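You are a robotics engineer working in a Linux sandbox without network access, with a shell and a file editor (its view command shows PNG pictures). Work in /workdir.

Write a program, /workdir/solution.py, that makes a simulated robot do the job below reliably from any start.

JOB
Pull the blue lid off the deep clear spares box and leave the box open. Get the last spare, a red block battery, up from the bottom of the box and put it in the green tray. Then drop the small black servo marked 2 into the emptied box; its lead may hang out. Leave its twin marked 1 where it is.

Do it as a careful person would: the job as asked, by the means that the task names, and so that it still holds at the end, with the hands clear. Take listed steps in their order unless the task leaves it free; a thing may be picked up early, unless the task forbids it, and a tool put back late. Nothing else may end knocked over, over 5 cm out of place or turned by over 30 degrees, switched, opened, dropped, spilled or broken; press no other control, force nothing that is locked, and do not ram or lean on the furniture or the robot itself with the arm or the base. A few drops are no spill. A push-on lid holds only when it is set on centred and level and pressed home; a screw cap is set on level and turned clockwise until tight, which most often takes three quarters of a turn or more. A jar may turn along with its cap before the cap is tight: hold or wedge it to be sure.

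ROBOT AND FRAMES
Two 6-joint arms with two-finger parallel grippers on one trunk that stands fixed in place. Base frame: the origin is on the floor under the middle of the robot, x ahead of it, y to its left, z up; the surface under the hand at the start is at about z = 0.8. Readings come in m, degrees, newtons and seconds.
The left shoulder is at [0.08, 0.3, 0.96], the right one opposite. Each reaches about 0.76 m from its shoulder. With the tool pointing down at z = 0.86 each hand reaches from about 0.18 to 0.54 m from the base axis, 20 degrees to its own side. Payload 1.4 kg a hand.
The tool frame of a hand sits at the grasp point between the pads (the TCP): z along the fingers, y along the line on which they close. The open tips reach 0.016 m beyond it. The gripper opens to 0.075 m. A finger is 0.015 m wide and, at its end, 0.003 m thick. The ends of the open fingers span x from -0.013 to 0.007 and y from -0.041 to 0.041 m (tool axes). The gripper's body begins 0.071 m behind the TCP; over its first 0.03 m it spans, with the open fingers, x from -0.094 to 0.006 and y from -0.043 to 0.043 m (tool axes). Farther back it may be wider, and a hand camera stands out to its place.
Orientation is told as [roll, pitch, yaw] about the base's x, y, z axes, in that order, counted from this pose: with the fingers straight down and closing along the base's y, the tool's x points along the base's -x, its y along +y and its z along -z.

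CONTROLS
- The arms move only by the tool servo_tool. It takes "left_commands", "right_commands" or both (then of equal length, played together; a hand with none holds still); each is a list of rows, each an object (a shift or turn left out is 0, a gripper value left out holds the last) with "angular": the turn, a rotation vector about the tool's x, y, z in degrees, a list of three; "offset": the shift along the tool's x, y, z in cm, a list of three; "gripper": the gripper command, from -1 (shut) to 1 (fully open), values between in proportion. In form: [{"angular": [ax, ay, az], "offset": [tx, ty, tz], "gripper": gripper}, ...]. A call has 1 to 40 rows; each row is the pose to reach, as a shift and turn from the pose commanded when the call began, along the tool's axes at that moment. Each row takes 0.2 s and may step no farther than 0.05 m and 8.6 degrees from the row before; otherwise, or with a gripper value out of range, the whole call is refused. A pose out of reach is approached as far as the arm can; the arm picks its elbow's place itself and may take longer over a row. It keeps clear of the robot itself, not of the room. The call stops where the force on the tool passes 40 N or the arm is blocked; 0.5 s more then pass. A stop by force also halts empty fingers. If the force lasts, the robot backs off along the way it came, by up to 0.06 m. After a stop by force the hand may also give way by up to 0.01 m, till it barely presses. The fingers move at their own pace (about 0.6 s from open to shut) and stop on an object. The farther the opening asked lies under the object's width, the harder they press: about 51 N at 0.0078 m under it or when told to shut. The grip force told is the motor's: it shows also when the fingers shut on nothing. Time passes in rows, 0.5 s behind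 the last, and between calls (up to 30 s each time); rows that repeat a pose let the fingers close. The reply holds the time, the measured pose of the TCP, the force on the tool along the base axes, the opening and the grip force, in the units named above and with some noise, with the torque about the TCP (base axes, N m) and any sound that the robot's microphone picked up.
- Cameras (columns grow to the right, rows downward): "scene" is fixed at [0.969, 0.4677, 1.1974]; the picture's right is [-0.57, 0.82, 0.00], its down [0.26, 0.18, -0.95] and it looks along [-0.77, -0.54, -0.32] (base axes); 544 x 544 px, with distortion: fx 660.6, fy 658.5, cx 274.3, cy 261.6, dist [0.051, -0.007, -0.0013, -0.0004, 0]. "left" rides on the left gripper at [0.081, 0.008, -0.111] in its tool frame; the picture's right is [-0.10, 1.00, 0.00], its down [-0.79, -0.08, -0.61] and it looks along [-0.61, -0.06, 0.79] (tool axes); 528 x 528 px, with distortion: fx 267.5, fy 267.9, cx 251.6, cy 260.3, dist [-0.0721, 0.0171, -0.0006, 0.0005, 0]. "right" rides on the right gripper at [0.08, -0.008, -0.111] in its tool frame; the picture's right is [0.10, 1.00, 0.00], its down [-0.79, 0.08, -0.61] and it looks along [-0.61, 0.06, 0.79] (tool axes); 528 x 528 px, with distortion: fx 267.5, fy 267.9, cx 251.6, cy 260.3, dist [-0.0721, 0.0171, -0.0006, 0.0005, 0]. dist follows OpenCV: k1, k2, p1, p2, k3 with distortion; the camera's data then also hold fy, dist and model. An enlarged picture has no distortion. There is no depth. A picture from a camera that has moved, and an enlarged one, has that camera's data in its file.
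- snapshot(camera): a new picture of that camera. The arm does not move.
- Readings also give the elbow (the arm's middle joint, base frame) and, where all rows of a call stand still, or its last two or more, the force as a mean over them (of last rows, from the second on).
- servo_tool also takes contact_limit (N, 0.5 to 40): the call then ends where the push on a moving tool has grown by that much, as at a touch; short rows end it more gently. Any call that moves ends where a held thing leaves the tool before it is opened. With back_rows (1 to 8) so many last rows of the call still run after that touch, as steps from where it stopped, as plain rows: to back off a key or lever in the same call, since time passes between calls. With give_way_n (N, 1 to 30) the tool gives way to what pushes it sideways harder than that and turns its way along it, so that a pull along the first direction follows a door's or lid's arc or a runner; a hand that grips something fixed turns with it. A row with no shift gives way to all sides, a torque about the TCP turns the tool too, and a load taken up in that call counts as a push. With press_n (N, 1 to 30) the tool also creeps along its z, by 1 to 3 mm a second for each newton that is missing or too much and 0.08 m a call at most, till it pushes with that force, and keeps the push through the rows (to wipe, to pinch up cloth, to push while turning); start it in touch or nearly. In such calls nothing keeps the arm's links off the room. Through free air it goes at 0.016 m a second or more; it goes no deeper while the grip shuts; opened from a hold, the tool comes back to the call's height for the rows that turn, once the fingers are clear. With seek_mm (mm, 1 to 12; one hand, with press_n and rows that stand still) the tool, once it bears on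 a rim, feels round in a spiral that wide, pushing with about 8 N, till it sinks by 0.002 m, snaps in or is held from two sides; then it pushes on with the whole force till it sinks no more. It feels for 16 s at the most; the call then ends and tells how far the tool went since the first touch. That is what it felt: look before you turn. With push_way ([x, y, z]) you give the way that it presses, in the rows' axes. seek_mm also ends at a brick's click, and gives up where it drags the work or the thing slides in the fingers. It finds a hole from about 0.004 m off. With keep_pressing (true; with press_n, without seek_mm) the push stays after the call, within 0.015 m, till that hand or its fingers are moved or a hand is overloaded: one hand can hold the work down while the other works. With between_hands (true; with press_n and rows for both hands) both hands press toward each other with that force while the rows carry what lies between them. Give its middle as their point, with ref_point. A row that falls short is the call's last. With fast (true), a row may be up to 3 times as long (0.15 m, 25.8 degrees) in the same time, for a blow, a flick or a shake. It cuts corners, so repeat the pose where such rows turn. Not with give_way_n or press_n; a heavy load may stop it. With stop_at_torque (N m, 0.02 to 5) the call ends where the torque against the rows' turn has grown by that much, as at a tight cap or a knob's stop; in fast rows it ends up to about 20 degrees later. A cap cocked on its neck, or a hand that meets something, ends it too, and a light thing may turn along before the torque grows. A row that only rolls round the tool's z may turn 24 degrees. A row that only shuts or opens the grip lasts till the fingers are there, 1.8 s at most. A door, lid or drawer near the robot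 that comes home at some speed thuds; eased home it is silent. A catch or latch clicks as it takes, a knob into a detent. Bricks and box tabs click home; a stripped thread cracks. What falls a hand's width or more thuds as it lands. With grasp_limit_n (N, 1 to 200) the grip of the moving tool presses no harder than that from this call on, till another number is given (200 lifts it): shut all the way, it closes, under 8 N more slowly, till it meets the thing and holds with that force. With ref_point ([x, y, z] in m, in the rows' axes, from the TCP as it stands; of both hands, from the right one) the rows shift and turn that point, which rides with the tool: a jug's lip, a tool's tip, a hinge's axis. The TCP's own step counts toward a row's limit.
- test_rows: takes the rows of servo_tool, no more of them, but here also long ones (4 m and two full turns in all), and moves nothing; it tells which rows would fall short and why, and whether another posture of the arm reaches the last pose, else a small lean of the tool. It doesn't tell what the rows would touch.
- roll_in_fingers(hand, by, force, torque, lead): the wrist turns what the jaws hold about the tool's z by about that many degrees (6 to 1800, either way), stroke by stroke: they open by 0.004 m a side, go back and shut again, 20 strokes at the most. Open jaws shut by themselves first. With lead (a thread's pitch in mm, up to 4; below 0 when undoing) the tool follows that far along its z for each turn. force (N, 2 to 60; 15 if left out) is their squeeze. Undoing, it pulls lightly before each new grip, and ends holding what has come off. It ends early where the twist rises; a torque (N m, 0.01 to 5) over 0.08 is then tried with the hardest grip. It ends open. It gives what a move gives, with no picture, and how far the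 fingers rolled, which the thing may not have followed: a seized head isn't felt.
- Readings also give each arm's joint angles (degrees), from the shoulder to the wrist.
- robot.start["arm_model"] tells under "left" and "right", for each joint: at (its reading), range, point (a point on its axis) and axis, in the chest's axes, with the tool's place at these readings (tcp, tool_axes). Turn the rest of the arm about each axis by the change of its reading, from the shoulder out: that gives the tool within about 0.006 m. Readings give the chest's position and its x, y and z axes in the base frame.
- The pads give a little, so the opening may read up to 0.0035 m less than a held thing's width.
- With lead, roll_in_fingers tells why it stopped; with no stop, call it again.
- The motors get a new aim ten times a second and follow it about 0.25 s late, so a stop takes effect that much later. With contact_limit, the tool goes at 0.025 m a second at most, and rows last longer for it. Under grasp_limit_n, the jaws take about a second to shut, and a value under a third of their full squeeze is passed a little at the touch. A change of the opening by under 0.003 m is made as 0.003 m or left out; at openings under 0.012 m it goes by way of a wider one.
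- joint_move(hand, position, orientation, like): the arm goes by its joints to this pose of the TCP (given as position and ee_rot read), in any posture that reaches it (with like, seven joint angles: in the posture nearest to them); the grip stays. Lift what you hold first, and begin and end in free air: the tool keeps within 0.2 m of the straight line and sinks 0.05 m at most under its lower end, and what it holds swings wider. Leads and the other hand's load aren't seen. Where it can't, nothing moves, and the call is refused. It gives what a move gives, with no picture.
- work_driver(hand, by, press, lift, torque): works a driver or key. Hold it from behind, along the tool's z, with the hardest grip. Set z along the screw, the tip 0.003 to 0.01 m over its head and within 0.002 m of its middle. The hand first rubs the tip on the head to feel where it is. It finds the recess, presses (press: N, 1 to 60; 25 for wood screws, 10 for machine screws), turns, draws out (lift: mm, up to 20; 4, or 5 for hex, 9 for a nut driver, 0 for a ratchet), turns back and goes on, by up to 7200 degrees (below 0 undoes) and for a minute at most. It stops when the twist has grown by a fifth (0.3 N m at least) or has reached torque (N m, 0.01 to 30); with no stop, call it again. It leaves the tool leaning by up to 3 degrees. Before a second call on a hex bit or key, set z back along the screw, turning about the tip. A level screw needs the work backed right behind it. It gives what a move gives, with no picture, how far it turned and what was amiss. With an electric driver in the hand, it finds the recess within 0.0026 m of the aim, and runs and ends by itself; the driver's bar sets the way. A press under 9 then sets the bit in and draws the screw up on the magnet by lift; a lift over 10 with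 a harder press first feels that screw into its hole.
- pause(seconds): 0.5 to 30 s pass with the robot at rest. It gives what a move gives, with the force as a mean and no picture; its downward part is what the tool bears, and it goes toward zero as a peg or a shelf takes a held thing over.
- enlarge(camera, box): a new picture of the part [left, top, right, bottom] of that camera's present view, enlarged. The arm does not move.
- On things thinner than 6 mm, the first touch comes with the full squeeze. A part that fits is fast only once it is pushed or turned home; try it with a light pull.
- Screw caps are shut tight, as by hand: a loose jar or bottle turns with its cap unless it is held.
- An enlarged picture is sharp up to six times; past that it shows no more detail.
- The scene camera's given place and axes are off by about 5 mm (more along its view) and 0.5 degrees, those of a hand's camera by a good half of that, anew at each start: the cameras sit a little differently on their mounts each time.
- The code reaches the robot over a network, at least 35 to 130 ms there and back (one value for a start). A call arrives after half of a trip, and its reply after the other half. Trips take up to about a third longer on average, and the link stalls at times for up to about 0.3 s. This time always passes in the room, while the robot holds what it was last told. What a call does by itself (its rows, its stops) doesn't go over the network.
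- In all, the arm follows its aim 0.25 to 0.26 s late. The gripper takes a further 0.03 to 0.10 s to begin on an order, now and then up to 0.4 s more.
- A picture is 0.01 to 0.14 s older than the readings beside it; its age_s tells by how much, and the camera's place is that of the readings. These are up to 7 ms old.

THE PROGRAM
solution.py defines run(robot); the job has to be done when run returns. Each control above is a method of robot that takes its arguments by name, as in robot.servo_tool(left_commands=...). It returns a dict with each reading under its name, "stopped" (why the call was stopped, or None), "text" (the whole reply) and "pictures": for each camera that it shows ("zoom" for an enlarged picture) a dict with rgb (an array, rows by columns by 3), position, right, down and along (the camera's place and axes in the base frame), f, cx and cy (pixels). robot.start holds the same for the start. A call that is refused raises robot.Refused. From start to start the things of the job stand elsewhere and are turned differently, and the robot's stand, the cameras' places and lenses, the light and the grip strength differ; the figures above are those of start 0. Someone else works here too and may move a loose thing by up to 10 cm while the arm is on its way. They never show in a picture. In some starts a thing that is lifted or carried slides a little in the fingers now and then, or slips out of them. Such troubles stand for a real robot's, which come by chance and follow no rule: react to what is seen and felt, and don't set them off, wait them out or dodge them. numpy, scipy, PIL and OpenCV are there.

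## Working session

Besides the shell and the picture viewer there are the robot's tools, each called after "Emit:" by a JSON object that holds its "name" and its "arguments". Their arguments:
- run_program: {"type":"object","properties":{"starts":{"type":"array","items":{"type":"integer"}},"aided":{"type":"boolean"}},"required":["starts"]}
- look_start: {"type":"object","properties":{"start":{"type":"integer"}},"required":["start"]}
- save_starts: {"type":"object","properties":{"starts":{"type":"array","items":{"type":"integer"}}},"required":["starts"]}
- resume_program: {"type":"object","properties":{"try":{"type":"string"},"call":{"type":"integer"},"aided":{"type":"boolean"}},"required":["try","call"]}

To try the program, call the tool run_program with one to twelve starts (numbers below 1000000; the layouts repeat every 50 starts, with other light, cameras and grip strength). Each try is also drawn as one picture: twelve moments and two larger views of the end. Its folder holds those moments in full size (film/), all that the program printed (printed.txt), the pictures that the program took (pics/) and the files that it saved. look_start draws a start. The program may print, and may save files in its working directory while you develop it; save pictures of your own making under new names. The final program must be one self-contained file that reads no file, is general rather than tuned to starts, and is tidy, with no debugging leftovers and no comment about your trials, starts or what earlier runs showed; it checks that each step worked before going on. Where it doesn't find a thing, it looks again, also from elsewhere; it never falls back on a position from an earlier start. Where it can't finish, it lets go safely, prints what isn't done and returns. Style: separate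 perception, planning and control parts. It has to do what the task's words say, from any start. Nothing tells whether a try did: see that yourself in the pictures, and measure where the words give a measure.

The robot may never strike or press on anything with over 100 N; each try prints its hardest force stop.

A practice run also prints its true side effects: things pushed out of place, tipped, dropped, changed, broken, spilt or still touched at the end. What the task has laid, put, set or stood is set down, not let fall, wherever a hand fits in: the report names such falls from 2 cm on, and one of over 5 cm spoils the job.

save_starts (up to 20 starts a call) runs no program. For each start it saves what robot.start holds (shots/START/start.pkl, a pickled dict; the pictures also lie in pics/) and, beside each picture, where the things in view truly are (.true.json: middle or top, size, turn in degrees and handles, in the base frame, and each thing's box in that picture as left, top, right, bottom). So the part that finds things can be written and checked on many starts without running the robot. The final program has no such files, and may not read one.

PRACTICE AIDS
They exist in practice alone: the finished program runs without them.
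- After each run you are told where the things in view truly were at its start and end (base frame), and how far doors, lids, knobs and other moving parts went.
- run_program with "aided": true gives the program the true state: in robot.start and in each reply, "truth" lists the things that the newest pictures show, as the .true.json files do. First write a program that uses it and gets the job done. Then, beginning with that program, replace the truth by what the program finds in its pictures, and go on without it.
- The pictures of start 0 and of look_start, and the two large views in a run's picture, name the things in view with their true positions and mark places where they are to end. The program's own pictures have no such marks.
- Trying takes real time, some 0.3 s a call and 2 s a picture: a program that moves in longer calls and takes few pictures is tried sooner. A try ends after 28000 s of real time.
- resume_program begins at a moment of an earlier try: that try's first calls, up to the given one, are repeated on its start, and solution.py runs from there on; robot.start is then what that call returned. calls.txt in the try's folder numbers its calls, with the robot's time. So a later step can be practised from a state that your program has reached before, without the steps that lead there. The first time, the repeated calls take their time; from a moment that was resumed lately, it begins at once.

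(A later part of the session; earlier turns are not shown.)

```bash
cd /workdir; python3 -c "
import pickle,numpy as np,cv2,json
allT={}
for s in range(50):
    d=pickle.load(open(f'shots/{s}/start.pkl','rb'))
    T={}
    for c in ['scene','left','right']:
        for t in json.load(open(f'shots/{s}/pics/000_{c}.true.json'))['things']:
            if 'centre' in t: T.setdefault(t['name'],t)
    b=T['spares box']
    g=lambda n: (T[n]['centre'][:2],T[n].get('yaw')) if n in T else None
    print(s, 'box',g('spares box'),'bat',g('block battery'),'servo',g('number two micro servo'),'tray',g('passed parts tray'),'pb',g('power bank'),'cam',np.round(d['pictures']['scene']['position'],2), np.round(d['right_position'],2),np.round(d['left_position'],2))
    for c in ['scene','left','right']:
        for t in json.load(open(f'shots/{s}/pics/000_{c}.true.json'))['things']:
            if 'centre' in t:
                rel=tuple(np.round(np.array(t['centre'])-np.array(b['centre'][:2]+[0]),3).tolist())
                if t['name']!='passed parts tray': allT.setdefault((t['name'],rel,str(t.get('size')),t.get('yaw')),set()).add(s)
for k in sorted(allT): print(k,len(allT[k]))
"
```

```text
0 box ([0.38, -0.15], -90.0) bat ([0.38, -0.18], -90.0) servo ([0.635, 0.048], -39.0) tray ([0.386, 0.12], 52.0) pb ([0.561, 0.087], -84.0) cam [0.97 0.47 1.2 ] [ 0.4  -0.3   0.88] [0.4  0.3  0.89]
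1 box ([0.43, -0.2], -90.0) bat ([0.43, -0.23], -90.0) servo ([0.685, -0.002], -39.0) tray ([0.445, 0.119], 142.0) pb ([0.611, 0.037], -84.0) cam [ 1.08 -0.46  1.13] [ 0.31 -0.3   0.88] [0.39 0.3  0.89]
2 box ([0.48, -0.15], -90.0) bat ([0.48, -0.18], -90.0) servo ([0.735, 0.048], -39.0) tray ([0.405, 0.061], -113.0) pb ([0.661, 0.087], -84.0) cam [1.13 0.17 1.39] [ 0.4  -0.3   0.88] [0.4  0.3  0.88]
3 box ([0.38, -0.15], -90.0) bat ([0.38, -0.18], -90.0) servo ([0.635, 0.048], -39.0) tray ([0.336, 0.088], -179.0) pb ([0.561, 0.087], -84.0) cam [ 1.02 -0.43  1.12] [ 0.4  -0.3   0.89] [0.4  0.3  0.89]
4 box ([0.43, -0.2], -90.0) bat ([0.43, -0.23], -90.0) servo ([0.685, -0.002], -39.0) tray ([0.485, 0.043], -74.0) pb ([0.611, 0.037], -84.0) cam [ 0.5  -0.78  1.12] [ 0.31 -0.3   0.88] [0.4  0.3  0.89]
5 box ([0.43, -0.2], -90.0) bat ([0.43, -0.23], -90.0) servo ([0.685, -0.002], -39.0) tray ([0.377, 0.026], 50.0) pb ([0.611, 0.037], -84.0) cam [0.99 0.52 1.16] [ 0.31 -0.3   0.88] [0.4  0.3  0.89]
6 box ([0.38, -0.15], -90.0) bat ([0.38, -0.18], -90.0) servo ([0.635, 0.048], -39.0) tray ([0.293, 0.039], 82.0) pb ([0.561, 0.087], -84.0) cam [ 0.99 -0.45  1.18] [ 0.4  -0.3   0.88] [0.4  0.3  0.89]
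7 box ([0.38, -0.15], -90.0) bat ([0.38, -0.18], -90.0) servo ([0.635, 0.048], -39.0) tray ([0.328, 0.035], 42.0) pb ([0.561, 0.087], -84.0) cam [0.35 0.78 1.13] [ 0.4  -0.3   0.88] [0.4  0.3  0.89]
8 box ([0.48, -0.1], -90.0) bat ([0.48, -0.13], -90.0) servo ([0.735, 0.098], -39.0) tray ([0.486, 0.127], -99.0) pb ([0.661, 0.137], -84.0) cam [ 1.12 -0.45  1.12] [ 0.4  -0.3   0.88] [0.4  0.3  0.89]
9 box ([0.38, -0.15], -90.0) bat ([0.38, -0.18], -90.0) servo ([0.635, 0.048], -39.0) tray ([0.377, 0.021], 160.0) pb ([0.561, 0.087], -84.0) cam [ 1.02 -0.43  1.11] [ 0.4  -0.3   0.88] [0.4  0.3  0.89]
10 box ([0.48, -0.15], -90.0) bat ([0.48, -0.18], -90.0) servo ([0.735, 0.048], -39.0) tray ([0.423, 0.121], 97.0) pb ([0.661, 0.087], -84.0) cam [1.09 0.43 1.23] [ 0.39 -0.3   0.88] [0.4  0.3  0.89]
11 box ([0.43, -0.1], -90.0) bat ([0.43, -0.13], -90.0) servo ([0.685, 0.098], -39.0) tray ([0.494, 0.235], -97.0) pb ([0.611, 0.137], -84.0) cam [ 1.   -0.56  1.16] [ 0.39 -0.3   0.88] [0.4  0.3  0.89]
12 box ([0.38, -0.15], -90.0) bat ([0.38, -0.18], -90.0) servo ([0.635, 0.048], -39.0) tray ([0.372, 0.195], 35.0) pb ([0.561, 0.087], -84.0) cam [0.97 0.51 1.22] [ 0.4  -0.3   0.88] [0.4  0.3  0.89]
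13 box ([0.43, -0.1], -90.0) bat ([0.43, -0.13], -90.0) servo ([0.685, 0.098], -39.0) tray ([0.446, 0.115], 81.0) pb ([0.611, 0.137], -84.0) cam [1.08 0.37 1.23] [ 0.4  -0.3   0.88] [0.4  0.3  0.89]
14 box ([0.43, -0.15], -90.0) bat ([0.43, -0.18], -90.0) servo ([0.685, 0.048], -39.0) tray ([0.449, 0.2], 169.0) pb ([0.611, 0.087], -84.0) cam [0.9  0.62 1.15] [ 0.4  -0.3   0.88] [0.39 0.3  0.89]
15 box ([0.38, -0.1], -90.0) bat ([0.38, -0.13], -90.0) servo ([0.635, 0.098], -39.0) tray ([0.359, 0.199], -141.0) pb ([0.561, 0.137], -84.0) cam [ 1.03 -0.45  1.15] [ 0.4  -0.3   0.88] [0.4  0.3  0.89]
16 box ([0.43, -0.2], -90.0) bat ([0.43, -0.23], -90.0) servo ([0.685, -0.002], -39.0) tray ([0.461, 0.08], 166.0) pb ([0.611, 0.037], -84.0) cam [ 0.79 -0.69  1.2 ] [ 0.3  -0.3   0.88] [0.4  0.3  0.89]
17 box ([0.43, -0.1], -90.0) bat ([0.43, -0.13], -90.0) servo ([0.685, 0.098], -39.0) tray ([0.475, 0.268], 83.0) pb ([0.611, 0.137], -84.0) cam [ 0.87 -0.67  1.15] [ 0.4  -0.3   0.88] [0.4  0.3  0.89]
18 box ([0.43, -0.15], -90.0) bat ([0.43, -0.18], -90.0) servo ([0.685, 0.048], -39.0) tray ([0.376, 0.192], 138.0) pb ([0.611, 0.087], -84.0) cam [1.09 0.35 1.3 ] [ 0.4  -0.3   0.88] [0.4  0.3  0.89]
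19 box ([0.48, -0.1], -90.0) bat ([0.48, -0.13], -90.0) servo ([0.735, 0.098], -39.0) tray ([0.533, 0.184], -84.0) pb ([0.661, 0.137], -84.0) cam [1.03 0.52 1.22] [ 0.4  -0.3   0.88] [0.4  0.3  0.89]
20 box ([0.43, -0.15], -90.0) bat ([0.43, -0.18], -90.0) servo ([0.685, 0.048], -39.0) tray ([0.384, 0.048], 150.0) pb ([0.611, 0.087], -84.0) cam [ 0.97 -0.54  1.16] [ 0.4  -0.3   0.88] [0.4  0.3  0.89]
21 box ([0.43, -0.15], -90.0) bat ([0.43, -0.18], -90.0) servo ([0.685, 0.048], -39.0) tray ([0.408, 0.158], 128.0) pb ([0.611, 0.087], -84.0) cam [0.98 0.54 1.15] [ 0.4  -0.3   0.88] [0.4  0.3  0.89]
22 box ([0.48, -0.15], -90.0) bat ([0.48, -0.18], -90.0) servo ([0.735, 0.048], -39.0) tray ([0.454, 0.046], -86.0) pb ([0.661, 0.087], -84.0) cam [ 0.97 -0.59  1.13] [ 0.4  -0.3   0.88] [0.4  0.3  0.89]
23 box ([0.43, -0.15], -90.0) bat None servo ([0.685, 0.048], -39.0) tray ([0.461, 0.104], 65.0) pb ([0.611, 0.087], -84.0) cam [ 0.78 -0.43  1.55] [ 0.39 -0.3   0.88] [0.4  0.3  0.89]
24 box ([0.43, -0.05], -90.0) bat ([0.43, -0.08], -90.0) servo ([0.685, 0.148], -39.0) tray ([0.472, 0.124], -2.0) pb ([0.611, 0.187], -84.0) cam [ 1.04 -0.48  1.21] [ 0.39 -0.3   0.88] [0.4  0.3  0.89]
25 box ([0.43, -0.2], -90.0) bat ([0.43, -0.23], -90.0) servo ([0.685, -0.002], -39.0) tray ([0.431, 0.185], -57.0) pb ([0.611, 0.037], -84.0) cam [0.96 0.57 1.21] [ 0.3  -0.3   0.88] [0.4  0.3  0.88]
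26 box ([0.43, -0.2], -90.0) bat ([0.43, -0.23], -90.0) servo ([0.685, -0.002], -39.0) tray ([0.453, 0.132], -108.0) pb ([0.611, 0.037], -84.0) cam [ 0.74 -1.07  1.3 ] [ 0.31 -0.3   0.88] [0.4  0.3  0.88]
27 box ([0.43, -0.15], -90.0) bat ([0.43, -0.18], -90.0) servo ([0.685, 0.048], -39.0) tray ([0.381, 0.145], -79.0) pb ([0.611, 0.087], -84.0) cam [1.02 0.48 1.15] [ 0.4  -0.3   0.88] [0.39 0.3  0.89]
28 box ([0.38, -0.2], -90.0) bat ([0.38, -0.23], -90.0) servo ([0.635, -0.002], -39.0) tray ([0.327, 0.038], 141.0) pb ([0.561, 0.037], -84.0) cam [1.04 0.36 1.23] [ 0.4  -0.3   0.89] [0.39 0.3  0.89]
29 box ([0.38, -0.15], -90.0) bat ([0.38, -0.18], -90.0) servo ([0.635, 0.048], -39.0) tray ([0.401, 0.197], -75.0) pb ([0.561, 0.087], -84.0) cam [0.92 0.56 1.13] [ 0.4  -0.3   0.88] [0.4  0.3  0.89]
30 box ([0.43, -0.15], -90.0) bat None servo ([0.685, 0.048], -39.0) tray ([0.42, 0.249], 118.0) pb ([0.611, 0.087], -84.0) cam [ 0.86 -0.45  1.54] [ 0.4  -0.3   0.88] [0.4  0.3  0.89]
31 box ([0.43, -0.1], -90.0) bat ([0.43, -0.13], -90.0) servo ([0.685, 0.098], -39.0) tray ([0.412, 0.133], -18.0) pb ([0.611, 0.137], -84.0) cam [1.08 0.34 1.29] [ 0.4  -0.3   0.88] [0.4  0.3  0.89]
32 box ([0.43, -0.15], -90.0) bat ([0.43, -0.18], -90.0) servo ([0.685, 0.048], -39.0) tray ([0.42, 0.231], -86.0) pb ([0.611, 0.087], -84.0) cam [ 1.06 -0.5   1.17] [ 0.4  -0.3   0.88] [0.39 0.3  0.89]
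33 box ([0.38, -0.2], -90.0) bat ([0.38, -0.23], -90.0) servo ([0.635, -0.002], -39.0) tray ([0.319, 0.111], 105.0) pb ([0.561, 0.037], -84.0) cam [-0.34 -0.87  1.22] [ 0.4  -0.3   0.89] [0.4  0.3  0.89]
34 box ([0.43, -0.05], -90.0) bat ([0.43, -0.08], -90.0) servo ([0.685, 0.148], -39.0) tray ([0.439, 0.114], 14.0) pb ([0.611, 0.187], -84.0) cam [0.99 0.53 1.22] [ 0.4  -0.3   0.88] [0.4  0.3  0.89]
35 box ([0.38, -0.1], -90.0) bat ([0.38, -0.13], -90.0) servo ([0.635, 0.098], -39.0) tray ([0.447, 0.238], 82.0) pb ([0.561, 0.137], -84.0) cam [0.86 0.65 1.14] [ 0.4  -0.3   0.88] [0.39 0.3  0.89]
36 box ([0.38, -0.1], -90.0) bat ([0.38, -0.13], -90.0) servo ([0.635, 0.098], -39.0) tray ([0.375, 0.176], 54.0) pb ([0.561, 0.137], -84.0) cam [1.02 0.41 1.22] [ 0.4  -0.3   0.88] [0.4  0.3  0.88]
37 box ([0.43, -0.15], -90.0) bat ([0.43, -0.18], -90.0) servo ([0.685, 0.048], -39.0) tray ([0.364, 0.067], 62.0) pb ([0.611, 0.087], -84.0) cam [0.92 0.59 1.14] [ 0.4  -0.3   0.89] [0.4  0.3  0.89]
38 box ([0.48, -0.15], -90.0) bat ([0.48, -0.18], -90.0) servo ([0.735, 0.048], -39.0) tray ([0.454, 0.115], -143.0) pb ([0.661, 0.087], -84.0) cam [ 1.1  -0.45  1.15] [ 0.4  -0.3   0.89] [0.4  0.3  0.89]
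39 box ([0.43, -0.2], -90.0) bat ([0.43, -0.23], -90.0) servo ([0.685, -0.002], -39.0) tray ([0.405, 0.082], 72.0) pb ([0.611, 0.037], -84.0) cam [1.08 0.41 1.19] [ 0.3  -0.3   0.88] [0.4  0.3  0.88]
40 box ([0.48, -0.15], -90.0) bat ([0.48, -0.18], -90.0) servo ([0.735, 0.048], -39.0) tray ([0.432, 0.134], -124.0) pb ([0.661, 0.087], -84.0) cam [1.06 0.48 1.22] [ 0.4  -0.3   0.88] [0.4  0.3  0.89]
41 box ([0.43, -0.15], -90.0) bat ([0.43, -0.18], -90.0) servo ([0.685, 0.048], -39.0) tray ([0.399, 0.095], 96.0) pb ([0.611, 0.087], -84.0) cam [ 1.02 -0.47  1.2 ] [ 0.4  -0.3   0.88] [0.4  0.3  0.89]
42 box ([0.38, -0.15], -90.0) bat ([0.38, -0.18], -90.0) servo ([0.635, 0.048], -39.0) tray ([0.343, 0.17], 90.0) pb ([0.561, 0.087], -84.0) cam [ 1.03 -0.42  1.2 ] [ 0.4  -0.3   0.88] [0.4  0.3  0.89]
43 box ([0.43, -0.15], -90.0) bat ([0.43, -0.18], -90.0) servo ([0.685, 0.048], -39.0) tray ([0.409, 0.189], 117.0) pb ([0.611, 0.087], -84.0) cam [-0.27 -0.79  1.44] [ 0.4  -0.3   0.88] [0.39 0.3  0.89]
44 box ([0.38, -0.15], -90.0) bat ([0.38, -0.18], -90.0) servo ([0.635, 0.048], -39.0) tray ([0.364, 0.232], -51.0) pb ([0.561, 0.087], -84.0) cam [ 0.04 -0.71  1.21] [ 0.4  -0.3   0.88] [0.4  0.3  0.89]
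45 box ([0.48, -0.15], -90.0) bat ([0.48, -0.18], -90.0) servo ([0.735, 0.048], -39.0) tray ([0.489, 0.065], -169.0) pb ([0.661, 0.087], -84.0) cam [ 1.05 -0.51  1.2 ] [ 0.39 -0.3   0.88] [0.4  0.3  0.89]
46 box ([0.48, -0.1], -90.0) bat ([0.48, -0.13], -90.0) servo ([0.735, 0.098], -39.0) tray ([0.439, 0.116], 81.0) pb ([0.661, 0.137], -84.0) cam [ 1.13 -0.43  1.14] [ 0.4  -0.3   0.88] [0.39 0.3  0.89]
47 box ([0.48, -0.1], -90.0) bat ([0.48, -0.13], -90.0) servo ([0.735, 0.098], -39.0) tray ([0.434, 0.257], -89.0) pb ([0.661, 0.137], -84.0) cam [1.04 0.57 1.22] [ 0.4  -0.3   0.88] [0.4  0.3  0.88]
48 box ([0.43, -0.1], -90.0) bat ([0.43, -0.13], -90.0) servo ([0.685, 0.098], -39.0) tray ([0.398, 0.118], -144.0) pb ([0.611, 0.137], -84.0) cam [ 0.98 -0.53  1.19] [ 0.4  -0.3   0.88] [0.4  0.3  0.89]
49 box ([0.43, -0.15], -90.0) bat ([0.43, -0.18], -90.0) servo ([0.685, 0.048], -39.0) tray ([0.387, 0.231], 25.0) pb ([0.611, 0.087], -84.0) cam [1.08 0.49 1.13] [ 0.4  -0.3   0.88] [0.4  0.3  0.89]
('battery lead', (0.294, 0.277, 0.802), 'None', None) 3
('battery pack', (0.178, 0.758, 0.807), '[0.031, 0.015, 0.058]', -104.0) 10
('battery pack', (0.205, 0.7, 0.829), '[0.031, 0.015, 0.058]', -80.0) 31
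('big speed controller', (0.255, 0.279, 0.805), '[0.037, 0.03, 0.009]', -63.0) 49
('block battery', (0.0, -0.03, 0.828), '[0.026, 0.018, 0.048]', -90.0) 48
('brass standoff', (0.167, 0.483, 0.802), '[0.026, 0.005, 0.005]', -50.0) 43
('cable tie', (0.186, 0.115, 0.802), '[0.004, 0.1, 0.003]', 91.0) 34
('capacitor wire', (0.253, 0.256, 0.802), 'None', None) 3
('capacitor wire', (0.256, 0.256, 0.803), 'None', None) 10
('lid', (0.0, 0.0, 0.859), '[0.17, 0.098, 0.017]', -90.0) 50
('motor wire', (0.241, 0.239, 0.803), 'None', None) 28
('motor wire', (0.247, 0.241, 0.804), 'None', None) 14
('number two micro servo', (0.255, 0.198, 0.806), '[0.032, 0.012, 0.028]', -39.0) 50
('number two servo shaft', (0.27, 0.207, 0.806), 'None', None) 2
('power bank', (0.181, 0.237, 0.807), '[0.14, 0.068, 0.014]', -84.0) 50
('servo holder', (0.205, 0.56, 0.808), '[0.068, 0.052, 0.016]', -90.0) 30
('servo lead', (0.237, 0.137, 0.803), 'None', None) 2
('small nylon gear', (0.2, 0.42, 0.804), '[0.018, 0.018, 0.008]', -90.0) 47
('soldering iron', (0.293, -0.33, 0.84), '[0.017, 0.196, 0.017]', -90.0) 7
('spares box', (0.0, 0.0, 0.83), '[0.162, 0.09, 0.061]', -90.0) 50
('splitter board', (0.185, -0.025, 0.804), '[0.05, 0.034, 0.008]', -102.0) 50
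('splitter board', (0.26, -0.1, 0.804), '[0.05, 0.034, 0.008]', -82.0) 40
('sweep button', (0.336, 0.515, 0.83), 'None', None) 4
('wire offcut', (0.17, -0.211, 0.801), '[0.034, 0.01, 0.003]', -80.0) 34
('wire offcut', (0.205, -0.231, 0.801), '[0.034, 0.01, 0.003]', -30.0) 12
```

Emit:
{"name": "look_start", "arguments": {"start": 2}}

```text
time: 0.0
left_position: [0.3976, 0.302, 0.8843]
left_ee_rot: [0.0, -0.1, 0.0]
left_force: [0.0, 0.4, 0.7]
left_wrist_torque: [0.0, 0.01, 0.03]
left_opening: 0.075
left_gripper_force: 0.0
left_joint angles: [-0.3, 26.8, 0.0, 93.3, 59.8, 90.0, -0.3]
left_elbow: [0.199, 0.3008, 1.1959]
right_position: [0.3956, -0.2997, 0.8845]
right_ee_rot: [-0.5, 0.4, 0.5]
right_force: [-0.5, 0.1, 0.0]
right_wrist_torque: [0.02, 0.01, 0.01]
right_opening: 0.075
right_gripper_force: 0.0
right_joint angles: [0.3, 26.8, 0.0, 93.3, 60.3, 90.5, -0.2]
right_elbow: [0.1991, -0.299, 1.1959]
chest position: [-0.0001, -0.0, 0.9602]
chest axes: [[1.0, 0.0, 0.0], [0.0, 1.0, 0.0], [0.0, 0.0, 1.0]]
pictures: runs/004_start2/pics/000_scene.png, runs/004_start2/pics/000_right.png, runs/004_start2/pics/000_left.png
```

```bash
cd /workdir; python3 -c "
import pickle,numpy as np,cv2,json
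for g,ss in enumerate([[23,30,33,43,44,26,24,34,19]]):
  ims=[]
  for s in ss:
    d=pickle.load(open(f'shots/{s}/start.pkl','rb'))
    im=d['pictures']['scene']['rgb'][:,:,::-1].copy()
    cv2.putText(im,str(s),(10,30),0,1,(0,255,255),2)
    ims.append(im)
  cv2.imwrite(f'tmp/scenes1.png',np.vstack([np.hstack(ims[i*3:i*3+3]) for i in range(3)]))
"; cat shots/19/pics/000_scene.true.json
```

```text
{"time_s": 0.0, "things": [{"name": "spares box", "centre": [0.48, -0.1, 0.83], "size": [0.162, 0.09, 0.061], "yaw": -90.0, "tilt": 0, "foot_top_z": [0.8, 0.861], "box": [115, 304, 218, 353]}, {"name": "block battery", "centre": [0.48, -0.13, 0.828], "size": [0.026, 0.018, 0.048], "yaw": -90.0, "tilt": 0, "foot_top_z": [0.804, 0.852], "box": [143, 315, 163, 329]}, {"name": "passed parts tray", "top": [0.533, 0.184, 0.803], "size": [0.136, 0.086], "yaw": -84.0}, {"name": "number two micro servo", "centre": [0.735, 0.098, 0.806], "size": [0.032, 0.012, 0.028], "yaw": -39.0, "tilt": 90, "foot_top_z": [0.8, 0.812], "box": [97, 467, 133, 499]}, {"name": "passed parts tray", "centre": [0.533, 0.184, 0.811], "size": [0.15, 0.1, 0.022], "yaw": -84.0, "tilt": 0, "foot_top_z": [0.8, 0.822], "box": [232, 368, 389, 465]}, {"name": "lid", "centre": [0.48, -0.1, 0.859], "size": [0.17, 0.098, 0.017], "yaw": -90.0, "tilt": 0, "foot_top_z": [0.851, 0.868], "box": [107, 270, 225, 326]}, {"name": "power bank", "centre": [0.661, 0.137, 0.807], "size": [0.14, 0.068, 0.014], "yaw": -84.0, "tilt": 0, "foot_top_z": [0.8, 0.814], "box": [130, 419, 271, 505]}, {"name": "splitter board", "centre": [0.665, -0.125, 0.804], "size": [0.05, 0.034, 0.008], "yaw": -102.0, "tilt": 0, "foot_top_z": [0.8, 0.808], "box": [22, 366, 64, 395]}, {"name": "splitter board", "centre": [0.74, -0.2, 0.804], "size": [0.05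, 0.034, 0.008], "yaw": -82.0, "tilt": 0, "foot_top_z": [0.8, 0.808]}, {"name": "big speed controller", "centre": [0.735, 0.179, 0.805], "size": [0.037, 0.03, 0.009], "yaw": -63.0, "tilt": 0, "foot_top_z": [0.8, 0.809], "box": [145, 505, 200, 540]}, {"name": "motor wire", "centre": [0.721, 0.139, 0.803], "corners": [[0.73, 0.163, 0.806], [0.73, 0.163, 0.806], [0.715, 0.122, 0.801], [0.721, 0.116, 0.802]], "top_z": 0.806, "box": [139, 485, 167, 510]}, {"name": "motor wire", "centre": [0.727, 0.141, 0.804], "corners": [[0.739, 0.168, 0.807], [0.739, 0.168, 0.807], [0.72, 0.122, 0.801], [0.727, 0.116, 0.802]], "top_z": 0.807, "box": [135, 487, 163, 518]}, {"name": "capacitor wire", "centre": [0.736, 0.156, 0.803], "corners": [[0.737, 0.166, 0.805], [0.737, 0.166, 0.805], [0.735, 0.146, 0.803], [0.735, 0.146, 0.803]], "top_z": 0.805, "box": [148, 506, 163, 515]}, {"name": "cable tie", "centre": [0.666, 0.015, 0.802], "size": [0.004, 0.1, 0.003], "yaw": 91.0, "tilt": 0, "foot_top_z": [0.8, 0.803], "box": [79, 400, 151, 447]}, {"name": "battery lead", "centre": [0.774, 0.177, 0.802], "corners": [[0.794, 0.166, 0.802], [0.75, 0.18, 0.802], [0.75, 0.18, 0.802], [0.794, 0.166, 0.802]], "top_z": 0.802, "box": [149, 533, 165, 547]}, {"name": "number two servo shaft", "centre": [0.75, 0.107, 0.806], "moves": "turns", "axis": [0.63, 0.78, 0.0], "pivot": [0.748, 0.106, 0.806], "now": 20.0, "shut_open": [-90.0, 90.0], "box": [107, 492, 112, 500]}]}
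```

View /workdir/tmp/scenes1.png

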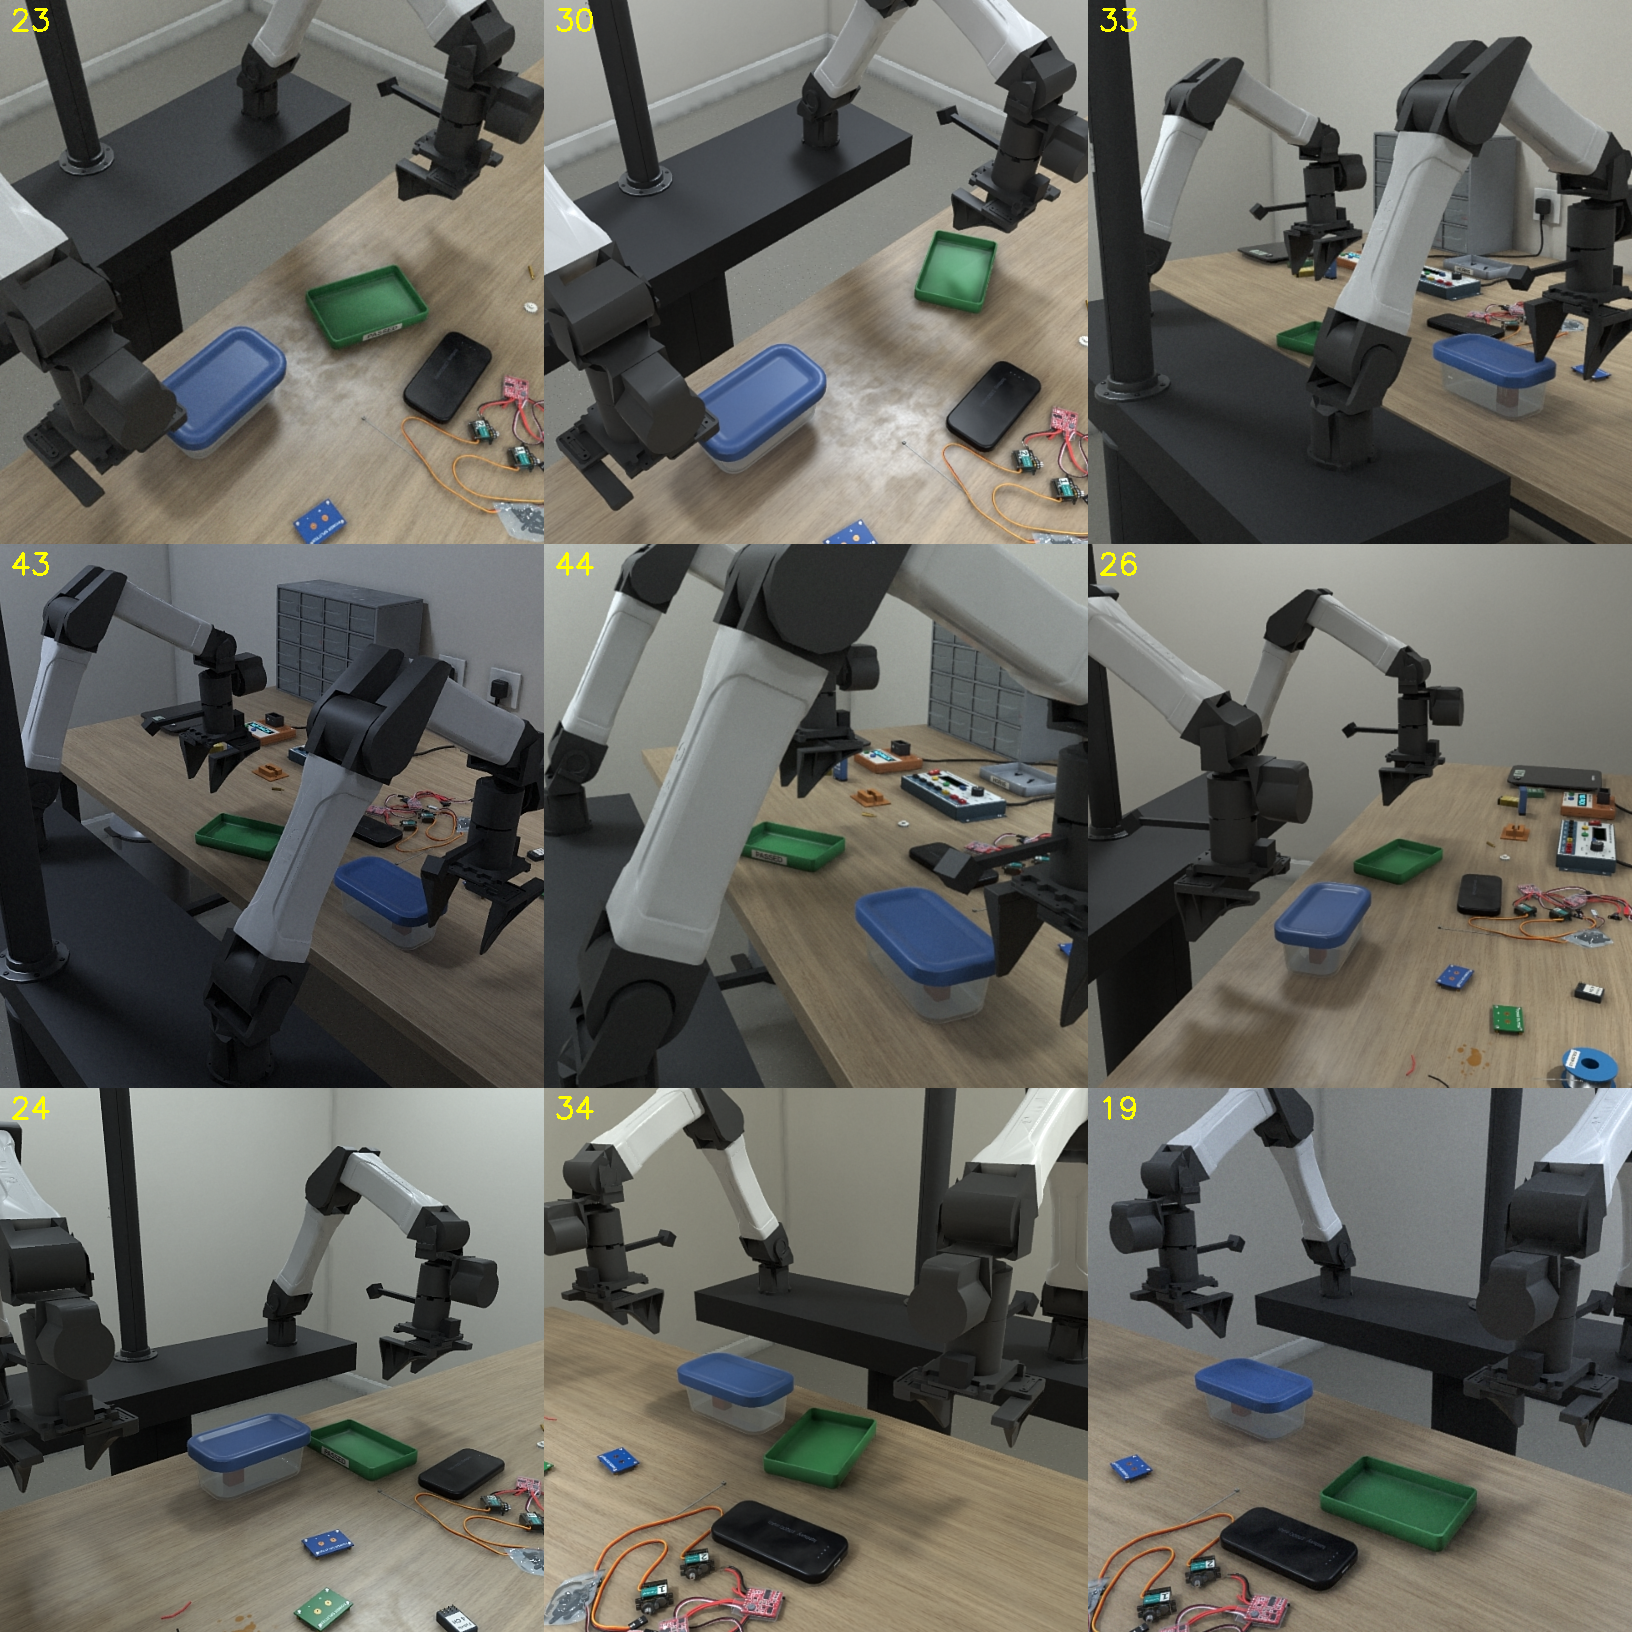

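```bash
mkdir -p /workdir/dev; cd /workdir; cat > dev/base.py <<'EOF'
import numpy as np, cv2, json, pickle
from scipy.spatial.transform import Rotation as Rot
from scipy.optimize import least_squares
R_DOWN = np.diag([-1.0, 1.0, -1.0])
np.set_printoptions(precision=4, suppress=True, linewidth=160)
def rot_from_rpy(rpy): return Rot.from_euler('xyz', rpy, degrees=True).as_matrix() @ R_DOWN
def rpy_from_rot(R): return Rot.from_matrix(R @ R_DOWN).as_euler('xyz', degrees=True)
def rv(v): return Rot.from_rotvec(v).as_matrix()
def rz(d): return rv([0,0,np.radians(d)])
def ry(d): return rv([0,np.radians(d),0])
def rx(d): return rv([np.radians(d),0,0])
def tool_rot(az, tilt, roll=0): return rz(az) @ ry(-tilt) @ R_DOWN @ rz(roll)
class Kin:
    def __init__(s, start, hand):
        m = start['arm_model'][hand]; c = np.array(start['chest position'])
        s.idx=[0,1,3,4,5,6]
        s.at=np.array(m['at'])[s.idx]; s.rng=np.array(m['range'])[s.idx]
        s.pt=np.array(m['point'])[s.idx]+c; s.ax=np.array(m['axis'])[s.idx]
        s.ax/=np.linalg.norm(s.ax,axis=1)[:,None]
        s.p0=np.array(m['tcp'])+c; s.R0=Rot.from_matrix(np.array(m['tool_axes']).T).as_matrix()
    def fk(s,q,full=False):
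        R=np.eye(3); t=np.zeros(3); P=[];A=[]
        for i in range(6):
            P.append(R@s.pt[i]+t); A.append(R@s.ax[i])
            a=np.radians(q[i]-s.at[i]); k=s.ax[i]
            K=np.array([[0,-k[2],k[1]],[k[2],0,-k[0]],[-k[1],k[0],0]])
            Ri=np.eye(3)+np.sin(a)*K+(1-np.cos(a))*K@K
            t=t+R@(s.pt[i]-Ri@s.pt[i]); R=R@Ri
        p=R@s.p0+t; Rt=R@s.R0
        return (p,Rt,np.array(P),np.array(A)) if full else (p,Rt)
    def ik(s,p,R,q0=None,it=60):
        q=(s.at if q0 is None else np.array(q0,float)).copy()
        lo=s.rng[:,0].copy(); hi=s.rng[:,1]; lo[2]=16
        for _ in range(it):
            pc,Rc,P,A=s.fk(q,True)
            e=np.r_[p-pc,0.2*Rot.from_matrix(R@Rc.T).as_rotvec()]
            if np.linalg.norm(e)<1e-5: break
            J=np.vstack([np.cross(A,pc-P).T,0.2*A.T])
            dq=np.degrees(np.linalg.solve(J.T@J+1e-5*np.eye(6),J.T@e))
            dq*=min(1,15/np.abs(dq).max())
            q=np.clip(q+dq,lo,hi)
        return q,np.linalg.norm(e)
class Ctl:
    def __init__(s,robot):
        s.r=robot; s.last=robot.start; s.kin={h:Kin(robot.start,h) for h in('left','right')}
        s.cmd={h:s.pose(h) for h in ('left','right')}
    def pose(s,h): return np.array(s.last[h+'_position']),rot_from_rpy(s.last[h+'_ee_rot'])
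    def q(s,h): return np.array(s.last[h+'_joint angles'])[[0,1,3,4,5,6]]
    def rows(s,h,p,R,step=0.04,ang=7.5,grip=None,hold=0,n=None):
        p0,R0=s.cmd[h]; d=R0.T@(p-p0); w=Rot.from_matrix(R0.T@R).as_rotvec(degrees=True)
        n=n or int(max(1,np.ceil(np.linalg.norm(d)/step),np.ceil(np.linalg.norm(w)/ang)))
        out=[{'offset':(d*100*min(i,n)/n).tolist(),'angular':(w*min(i,n)/n).tolist()} for i in range(1,n+1+hold)]
        if grip is not None:
            for o in out:o['gripper']=grip
        return out
    def go(s,h,p=None,R=None,step=0.04,ang=7.5,grip=None,hold=0,quiet=False,**kw):
        p=s.cmd[h][0] if p is None else np.array(p,float); R=s.cmd[h][1] if R is None else R
        s.last=s.r.servo_tool(**{h+'_commands':s.rows(h,p,R,step,ang,grip,hold)},**kw)
        s.cmd[h]=(p,R) if not s.last['stopped'] else s.pose(h)
        if not quiet: s.show(h,p,R)
        return s.last
    def show(s,h,p=None,R=None):
        pm,Rm=s.pose(h); L=s.last
        e='' if p is None else f"err {np.round((pm-p)*1000,1)} {np.round(Rot.from_matrix(Rm@R.T).as_rotvec(degrees=True),1)}"
        print(f"t={L['time']:.1f} {h} p={pm} {e} F={L[h+'_force']} T={L[h+'_wrist_torque']} op={L[h+'_opening']} gf={L[h+'_gripper_force']} q={s.q(h)} stop={L['stopped']}")
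    def jm(s,h,p,R,like=None):
        kw={} if like is None else {'like':[float(x) for x in np.insert(like,2,0)]}
        s.last=s.r.joint_move(hand=h,position=[float(x) for x in p],orientation=rpy_from_rot(R).tolist(),**kw)
        s.cmd[h]=(np.array(p,float),R); s.show(h,np.array(p),R)
def truth(res,name):
    T=res['truth']; T=T['things'] if isinstance(T,dict) else T
    for t in T:
        if t['name']==name and 'centre' in t: return t
def project(pic,P):
    P=np.atleast_2d(P)-pic['position']; x=P@pic['right']; y=P@pic['down']; z=P@pic['along']
    x=x/z;y=y/z; d=pic.get('dist')
    if d is not None:
        r2=x*x+y*y; k=1+d[0]*r2+d[1]*r2*r2
        x,y=x*k+2*d[2]*x*y+d[3]*(r2+2*x*x),y*k+d[2]*(r2+2*y*y)+2*d[3]*x*y
    return np.c_[pic['f']*x+pic['cx'],pic.get('fy',pic['f'])*y+pic['cy']]
EOF
cat > dev/e1.py <<'EOF'
def zoom(robot,cam,pic,P,half):
    u,v=project(pic,np.array(P))[0]; W=pic['rgb'].shape[1]
    l=int(np.clip(u-half,0,W-2*half)); t=int(np.clip(v-half,0,W-2*half))
    return robot.enlarge(camera=cam,box=[l,t,l+2*half,t+2*half])
def run(robot):
    c=Ctl(robot); print(robot.start['truth'] if 'truth' in robot.start else robot.start.keys())
    sc=robot.start['pictures']['scene']
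    r=zoom(robot,'scene',sc,[0.38,-0.15,0.835],75); print(r.keys(), r['text'], {k:v for k,v in r['pictures']['zoom'].items() if k!='rgb'}, r['pictures']['zoom']['rgb'].shape)
    zoom(robot,'scene',sc,[0.655,0.03,0.806],70)
    r=c.go('right',[0.36,-0.33,0.98],tool_rot(30,0)); print(r['text'], r['pictures'].keys())
    c.go('right',[0.38,-0.28,0.92],tool_rot(80,25))
    r=c.go('right',[0.38,-0.29,0.85],tool_rot(88,48))
    r=robot.snapshot(camera='right'); print(r['text'])
    zoom(robot,'right',r['pictures']['right'],[0.38,-0.22,0.835],90)
    c.go('right',[0.38,-0.29,0.95],tool_rot(60,30))
    c.go('right',[0.36,-0.2,0.98],tool_rot(0,0))
    r=robot.snapshot(camera='right')
    c.go('right',[0.28,-0.2,0.92],tool_rot(0,10))
    r=c.go('right',[0.27,-0.17,0.86],tool_rot(10,30))
    r=robot.snapshot(camera='right')
    c.go('left',[0.5,0.15,0.98],tool_rot(-20,15))
    r=c.go('left',[0.6,0.09,0.92],tool_rot(-22,30))
    r=robot.snapshot(camera='left')
    zoom(robot,'left',r['pictures']['left'],[0.65,0.04,0.806],70)
EOF
cat dev/base.py dev/e1.py > solution.py
```

```text
(no output)
```

Emit:
{"name": "run_program", "arguments": {"starts": [0], "aided": true}}

```text
start 0: the program ran to its end; ended at 16 s after 17 calls; force stops 0; side effects: none; picture: runs/005_start0/film.png
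truly, at the start (base frame, m): spares box middle [0.38, -0.15, 0.83], turned -90.0 degrees; block battery middle [0.38, -0.18, 0.828], turned -90.0 degrees; passed parts tray top [0.386, 0.12, 0.803], turned 52.0 degrees; number two micro servo middle [0.635, 0.048, 0.806], turned -39.0 degrees; lid middle [0.38, -0.15, 0.859], turned -90.0 degrees; brass standoff middle [0.547, 0.333, 0.802], turned -50.0 degrees; wire offcut middle [0.55, -0.361, 0.801], turned -80.0 degrees; passed parts tray middle [0.386, 0.12, 0.811], turned 52.0 degrees; small nylon gear middle [0.58, 0.27, 0.804], turned -90.0 degrees; wire offcut middle [0.585, -0.381, 0.801], turned -30.0 degrees; splitter board middle [0.565, -0.175, 0.804], turned -102.0 degrees; splitter board middle [0.64, -0.25, 0.804], turned -82.0 degrees; power bank middle [0.561, 0.087, 0.807], turned -84.0 degrees; big speed controller middle [0.635, 0.129, 0.805], turned -63.0 degrees; motor wire middle [0.621, 0.089, 0.803]; capacitor wire middle [0.636, 0.106, 0.803]
truly, at the end (base frame, m): spares box middle [0.38, -0.15, 0.83], turned -90.0 degrees; block battery middle [0.38, -0.18, 0.828], turned -90.0 degrees; passed parts tray top [0.386, 0.12, 0.803], turned 52.0 degrees; number two micro servo middle [0.635, 0.048, 0.806], turned -39.0 degrees; power bank middle [0.561, 0.087, 0.807], turned -84.0 degrees; motor wire middle [0.621, 0.089, 0.803]; motor wire middle [0.627, 0.091, 0.804]; capacitor wire middle [0.633, 0.106, 0.802]; big speed controller middle [0.635, 0.129, 0.805], turned -63.0 degrees; capacitor wire middle [0.636, 0.106, 0.803]; lid middle [0.38, -0.15, 0.859], turned -90.0 degrees; number two servo shaft middle [0.65, 0.057, 0.806], turned to 20.0 degrees (shut -90.0, open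 90.0); battery lead middle [0.674, 0.127, 0.802]; signal lead middle [0.677, 0.118, 0.803]; switch lead middle [0.684, 0.101, 0.804]; number one micro servo middle [0.687, 0.05, 0.806], turned -40.0 degrees
truly, parts that move: number two servo shaft turns from -90 (shut) to 90 (open) degrees: 20 at the start, 20 to 20 on the way, 20 at the end
.5445, -0.3213]), 'f': 2390.4, 'cx': 712.5, 'cy': 78.4, 'age_s': 0.044} (544, 544, 3)
t=1.7 right p=[ 0.3599 -0.3287  0.974 ] err [-0.1  1.3 -6. ] [-0.2  0.7 -0. ] F=[-1.9, 0.6, -4.0] T=[0.0, -0.06, -0.07] op=0.0749 gf=0.0 q=[ -1.   15.1  88.8  76.8  90.2 -31. ] stop=None
time: 1.7
left_position: [0.3989, 0.2997, 0.8859]
left_ee_rot: [0.4, -0.7, -0.6]
left_force: [0.8, 0.4, 1.3]
left_wrist_torque: [0.0, 0.01, 0.0]
left_opening: 0.0749
left_gripper_force: 0.0
left_joint angles: [0.3, 26.5, 0.0, 93.3, 59.5, 90.4, -0.3]
left_elbow: [0.1979, 0.2989, 1.1959]
right_position: [0.3599, -0.3287, 0.974]
right_ee_rot: [0.2, 0.7, 30.0]
right_force: [-1.9, 0.6, -4.0]
right_wrist_torque: [0.0, -0.06, -0.07]
right_opening: 0.0749
right_gripper_force: 0.0
right_joint angles: [-1.0, 15.1, 0.0, 88.8, 76.8, 90.2, -31.0]
right_elbow: [0.1491, -0.3019, 1.215]
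right joints allow a turn about the tool's z of: [160.0, -90.0]
chest position: [0.0001, -0.0001, 0.96]
chest axes: [[1.0, 0.0, 0.0], [0.0, 1.0, 0.0], [0.0, 0.0, 1.0]] dict_keys([])
t=3.9 right p=[ 0.3803 -0.28    0.9228] err [0.3 0.  2.8] [-0.6 -0.1 -0.2] F=[-2.4, 1.5, 0.9] T=[-0.09, 0.05, -0.06] op=0.0749 gf=0.1 q=[ -1.5   9.3 106.9  59.6  65.9 -80.4] stop=None
t=5.4 right p=[ 0.378  -0.2897  0.8498] err [-2.   0.3 -0.2] [-0.3  0.1 -0.1] F=[-3.2, 3.9, 1.1] T=[-0.07, 0.04, -0.04] op=0.0749 gf=0.0 q=[ -14.8   24.4  111.5   57.7   43.9 -108.4] stop=None
taken
t=7.3 right p=[ 0.3791 -0.2911  0.9457] err [-0.9 -1.1 -4.3] [0.6 0.2 0.1] F=[-0.1, -0.7, -3.0] T=[0.04, -0.07, 0.05] op=0.0749 gf=0.0 q=[ -6.1   2.8 110.1  54.   62.2 -62.8] stop=None
t=9.7 right p=[ 0.358  -0.2015  0.98  ] err [-2.  -1.5  0. ] [ 0.4 -0.4  0. ] F=[-3.2, -0.9, -2.5] T=[0.06, -0.05, 0.06] op=0.0749 gf=0.0 q=[15.9 18.1 83.5 78.  89.7 15.9] stop=None
t=11.1 right p=[ 0.282  -0.202   0.9169] err [ 2.  -2.  -3.1] [0.5 0.3 0.3] F=[4.9, 0.0, 1.1] T=[0.0, 0.07, 0.06] op=0.0749 gf=0.1 q=[ 22.1  -4.4 122.4  52.8  93.1  21.6] stop=None
t=12.4 right p=[ 0.272  -0.1687  0.8578] err [ 2.   1.3 -2.2] [-0.   0.6 -0.1] F=[3.8, 1.8, 0.7] T=[-0.01, 0.12, 0.04] op=0.0749 gf=0.0 q=[ 36.1 -13.6 147.5  19.3 102.4  23.2] stop=None
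t=14.3 left p=[0.503  0.152  0.9837] err [3.  2.  3.7] [-0.5 -1.2  0.5] F=[-10.5, 4.4, -4.6] T=[0.01, -0.08, 0.06] op=0.0749 gf=0.0 q=[18.4 43.4 43.2 77.2 89.6 -1. ] stop=None
t=15.7 left p=[0.6037 0.0924 0.9299] err [3.7 2.4 9.9] [-0.6 -1.5  0.3] F=[1.2, 0.6, -0.2] T=[0.0, -0.01, -0.01] op=0.0749 gf=0.0 q=[20.8 61.2 26.2 61.  89.6 -0.7] stop=None
```

```bash
cd /workdir; ls -R runs/005_start0; cat runs/005_start0/calls.txt; head -c 3000 runs/005_start0/printed.txt
```

```text
runs/005_start0:
calls.txt
film
film.png
pics
printed.txt
solution.py

runs/005_start0/film:
00_0s.png
01_0s.png
02_5s.png
03_5s.png
04_5s.png
05_5s.png
06_11s.png
07_11s.png
08_11s.png
09_11s.png
10_16s.png
11_16s.png

runs/005_start0/pics:
000_left.json
000_left.png
000_right.json
000_right.png
000_scene.json
000_scene.png
001_zoom.json
001_zoom.png
002_zoom.json
002_zoom.png
007_right.json
007_right.png
008_zoom.json
008_zoom.png
011_right.json
011_right.png
015_right.json
015_right.png
018_left.json
018_left.png
019_zoom.json
019_zoom.png
1 0.1 s enlarge
2 0.2 s enlarge
3 1.7 s servo_tool
4 3.9 s servo_tool
5 5.4 s servo_tool
6 5.5 s snapshot
7 5.6 s enlarge
8 7.3 s servo_tool
9 9.7 s servo_tool
10 9.8 s snapshot
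11 11.1 s servo_tool
12 12.4 s servo_tool
13 12.5 s snapshot
14 14.3 s servo_tool
15 15.7 s servo_tool
16 15.9 s snapshot
17 16.0 s enlarge
[{'name': 'spares box', 'centre': [0.38, -0.15, 0.83], 'size': [0.162, 0.09, 0.061], 'yaw': -90.0, 'tilt': 0, 'foot_top_z': [0.8, 0.861]}, {'name': 'block battery', 'centre': [0.38, -0.18, 0.828], 'size': [0.026, 0.018, 0.048], 'yaw': -90.0, 'tilt': 0, 'foot_top_z': [0.804, 0.852]}, {'name': 'passed parts tray', 'top': [0.386, 0.12, 0.803], 'size': [0.136, 0.086], 'yaw': 52.0}, {'name': 'number two micro servo', 'centre': [0.635, 0.048, 0.806], 'size': [0.032, 0.012, 0.028], 'yaw': -39.0, 'tilt': 90, 'foot_top_z': [0.8, 0.812]}, {'name': 'lid', 'centre': [0.38, -0.15, 0.859], 'size': [0.17, 0.098, 0.017], 'yaw': -90.0, 'tilt': 0, 'foot_top_z': [0.851, 0.868]}, {'name': 'brass standoff', 'centre': [0.547, 0.333, 0.802], 'size': [0.026, 0.005, 0.005], 'yaw': -50.0, 'tilt': 0, 'foot_top_z': [0.8, 0.805]}, {'name': 'wire offcut', 'centre': [0.55, -0.361, 0.801], 'size': [0.034, 0.01, 0.003], 'yaw': -80.0, 'tilt': 0, 'foot_top_z': [0.8, 0.802]}, {'name': 'passed parts tray', 'centre': [0.386, 0.12, 0.811], 'size': [0.15, 0.1, 0.022], 'yaw': 52.0, 'tilt': 0, 'foot_top_z': [0.8, 0.822]}, {'name': 'small nylon gear', 'centre': [0.58, 0.27, 0.804], 'size': [0.018, 0.018, 0.008], 'yaw': -90.0, 'tilt': 0, 'foot_top_z': [0.8, 0.808]}, {'name': 'wire offcut', 'centre': [0.585, -0.381, 0.801], 'size': [0.034, 0.01, 0.003], 'yaw': -30.0, 'tilt': 0, 'foot_top_z': [0.8, 0.802]}, {'name': 'splitter board', 'centre': [0.565, -0.175, 0.804], 'size': [0.05, 0.034, 0.008], 'yaw': -102.0, 'tilt': 0, 'foot_top_z': [0.8, 0.808]}, {'name': 'splitter board', 'centre': [0.64, -0.25, 0.804], 'size': [0.05, 0.034, 0.008], 'yaw': -82.0, 'tilt': 0, 'foot_top_z': [0.8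, 0.808]}, {'name': 'power bank', 'centre': [0.561, 0.087, 0.807], 'size': [0.14, 0.068, 0.014], 'yaw': -84.0, 'tilt': 0, 'foot_top_z': [0.8, 0.814]}, {'name': 'big speed controller', 'centre': [0.635, 0.129, 0.805], 'size': [0.037, 0.03, 0.009], 'yaw': -63.0, 'tilt': 0, 'foot_top_z': [0.8, 0.809]}, {'name': 'motor wire', 'centre': [0.621, 0.089, 0.803], 'corners': [[0.63, 0.113, 0.806], [0.63, 0.113, 0.806], [0.615, 0.072, 0.801], [0.621, 0.066, 0.802]], 'top_z': 0.806}, {'name': 'capacitor wire', 'centre': [0.636, 0.106, 0.803], 'corners': [[0.637, 0.116, 0.805], [0.637, 0.116, 0.805], [0.635, 0.096, 0.803], [0.635, 0.096, 0.803]], 'top_z': 0.805}]
dict_keys(['stopped', 'text', '3.62 times; it has an f, cx and cy of its own', 'truth', 'pictures']) 3.62 times; it has an f, cx and cy of its own {'position': array([0.969 , 0.4677, 1.1974]), 'right': array([-0.575 ,  0.8181,  0.    ]), 'down': array([ 0.2629,  0.1847, -0.947 ]), 'along': array([-0.7748, -0.5445, -0.3213]), 'f': 2390.4, 'cx': 712.5, 'cy': 78.4, 'age_s': 0.044} (544, 544, 3)
t=1.7 right p=[ 0.3599 -0.3287  0.974 ] err [-0.1  1.3 -6. ] [-0.2  0.7 -0. ] F=[-1.9, 0.6, -4.0] T=[0.0, -0.06, -0.07] op=0.0749 gf=0.0 q=[ -1.   15.1  88.8  76.8  90.2 -31. ] stop=None
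time: 1.7
left_position: [0.3989, 0.2997, 0.8859]
left_ee_rot: [0.4, -0.7, -0.6]
left_force: [0.
```

```bash
cd /workdir; cat > dev/mont.py <<'EOF'
import sys,cv2,numpy as np,os
def mont(files,out,cols=3,size=544):
    ims=[]
    for f in files:
        im=cv2.imread(f); im=cv2.resize(im,(size,size),interpolation=cv2.INTER_AREA if im.shape[0]>size else cv2.INTER_CUBIC)
        cv2.putText(im,os.path.basename(f)[:-4],(5,18),0,0.55,(0,255,255),2); ims.append(im)
    while len(ims)%cols: ims.append(np.zeros_like(ims[0]))
    cv2.imwrite(out,np.vstack([np.hstack(ims[i:i+cols]) for i in range(0,len(ims),cols)]))
if __name__=='__main__': mont(sys.argv[3:],'/workdir/tmp/m.png',int(sys.argv[1]),int(sys.argv[2]))
EOF
cd runs/005_start0/pics; python3 ../../../dev/mont.py 3 544 001_zoom.png 002_zoom.png 007_right.png 008_zoom.png 011_right.png 015_right.png 018_left.png 019_zoom.png ../film/03_5s.png
```

```text
(no output)
```

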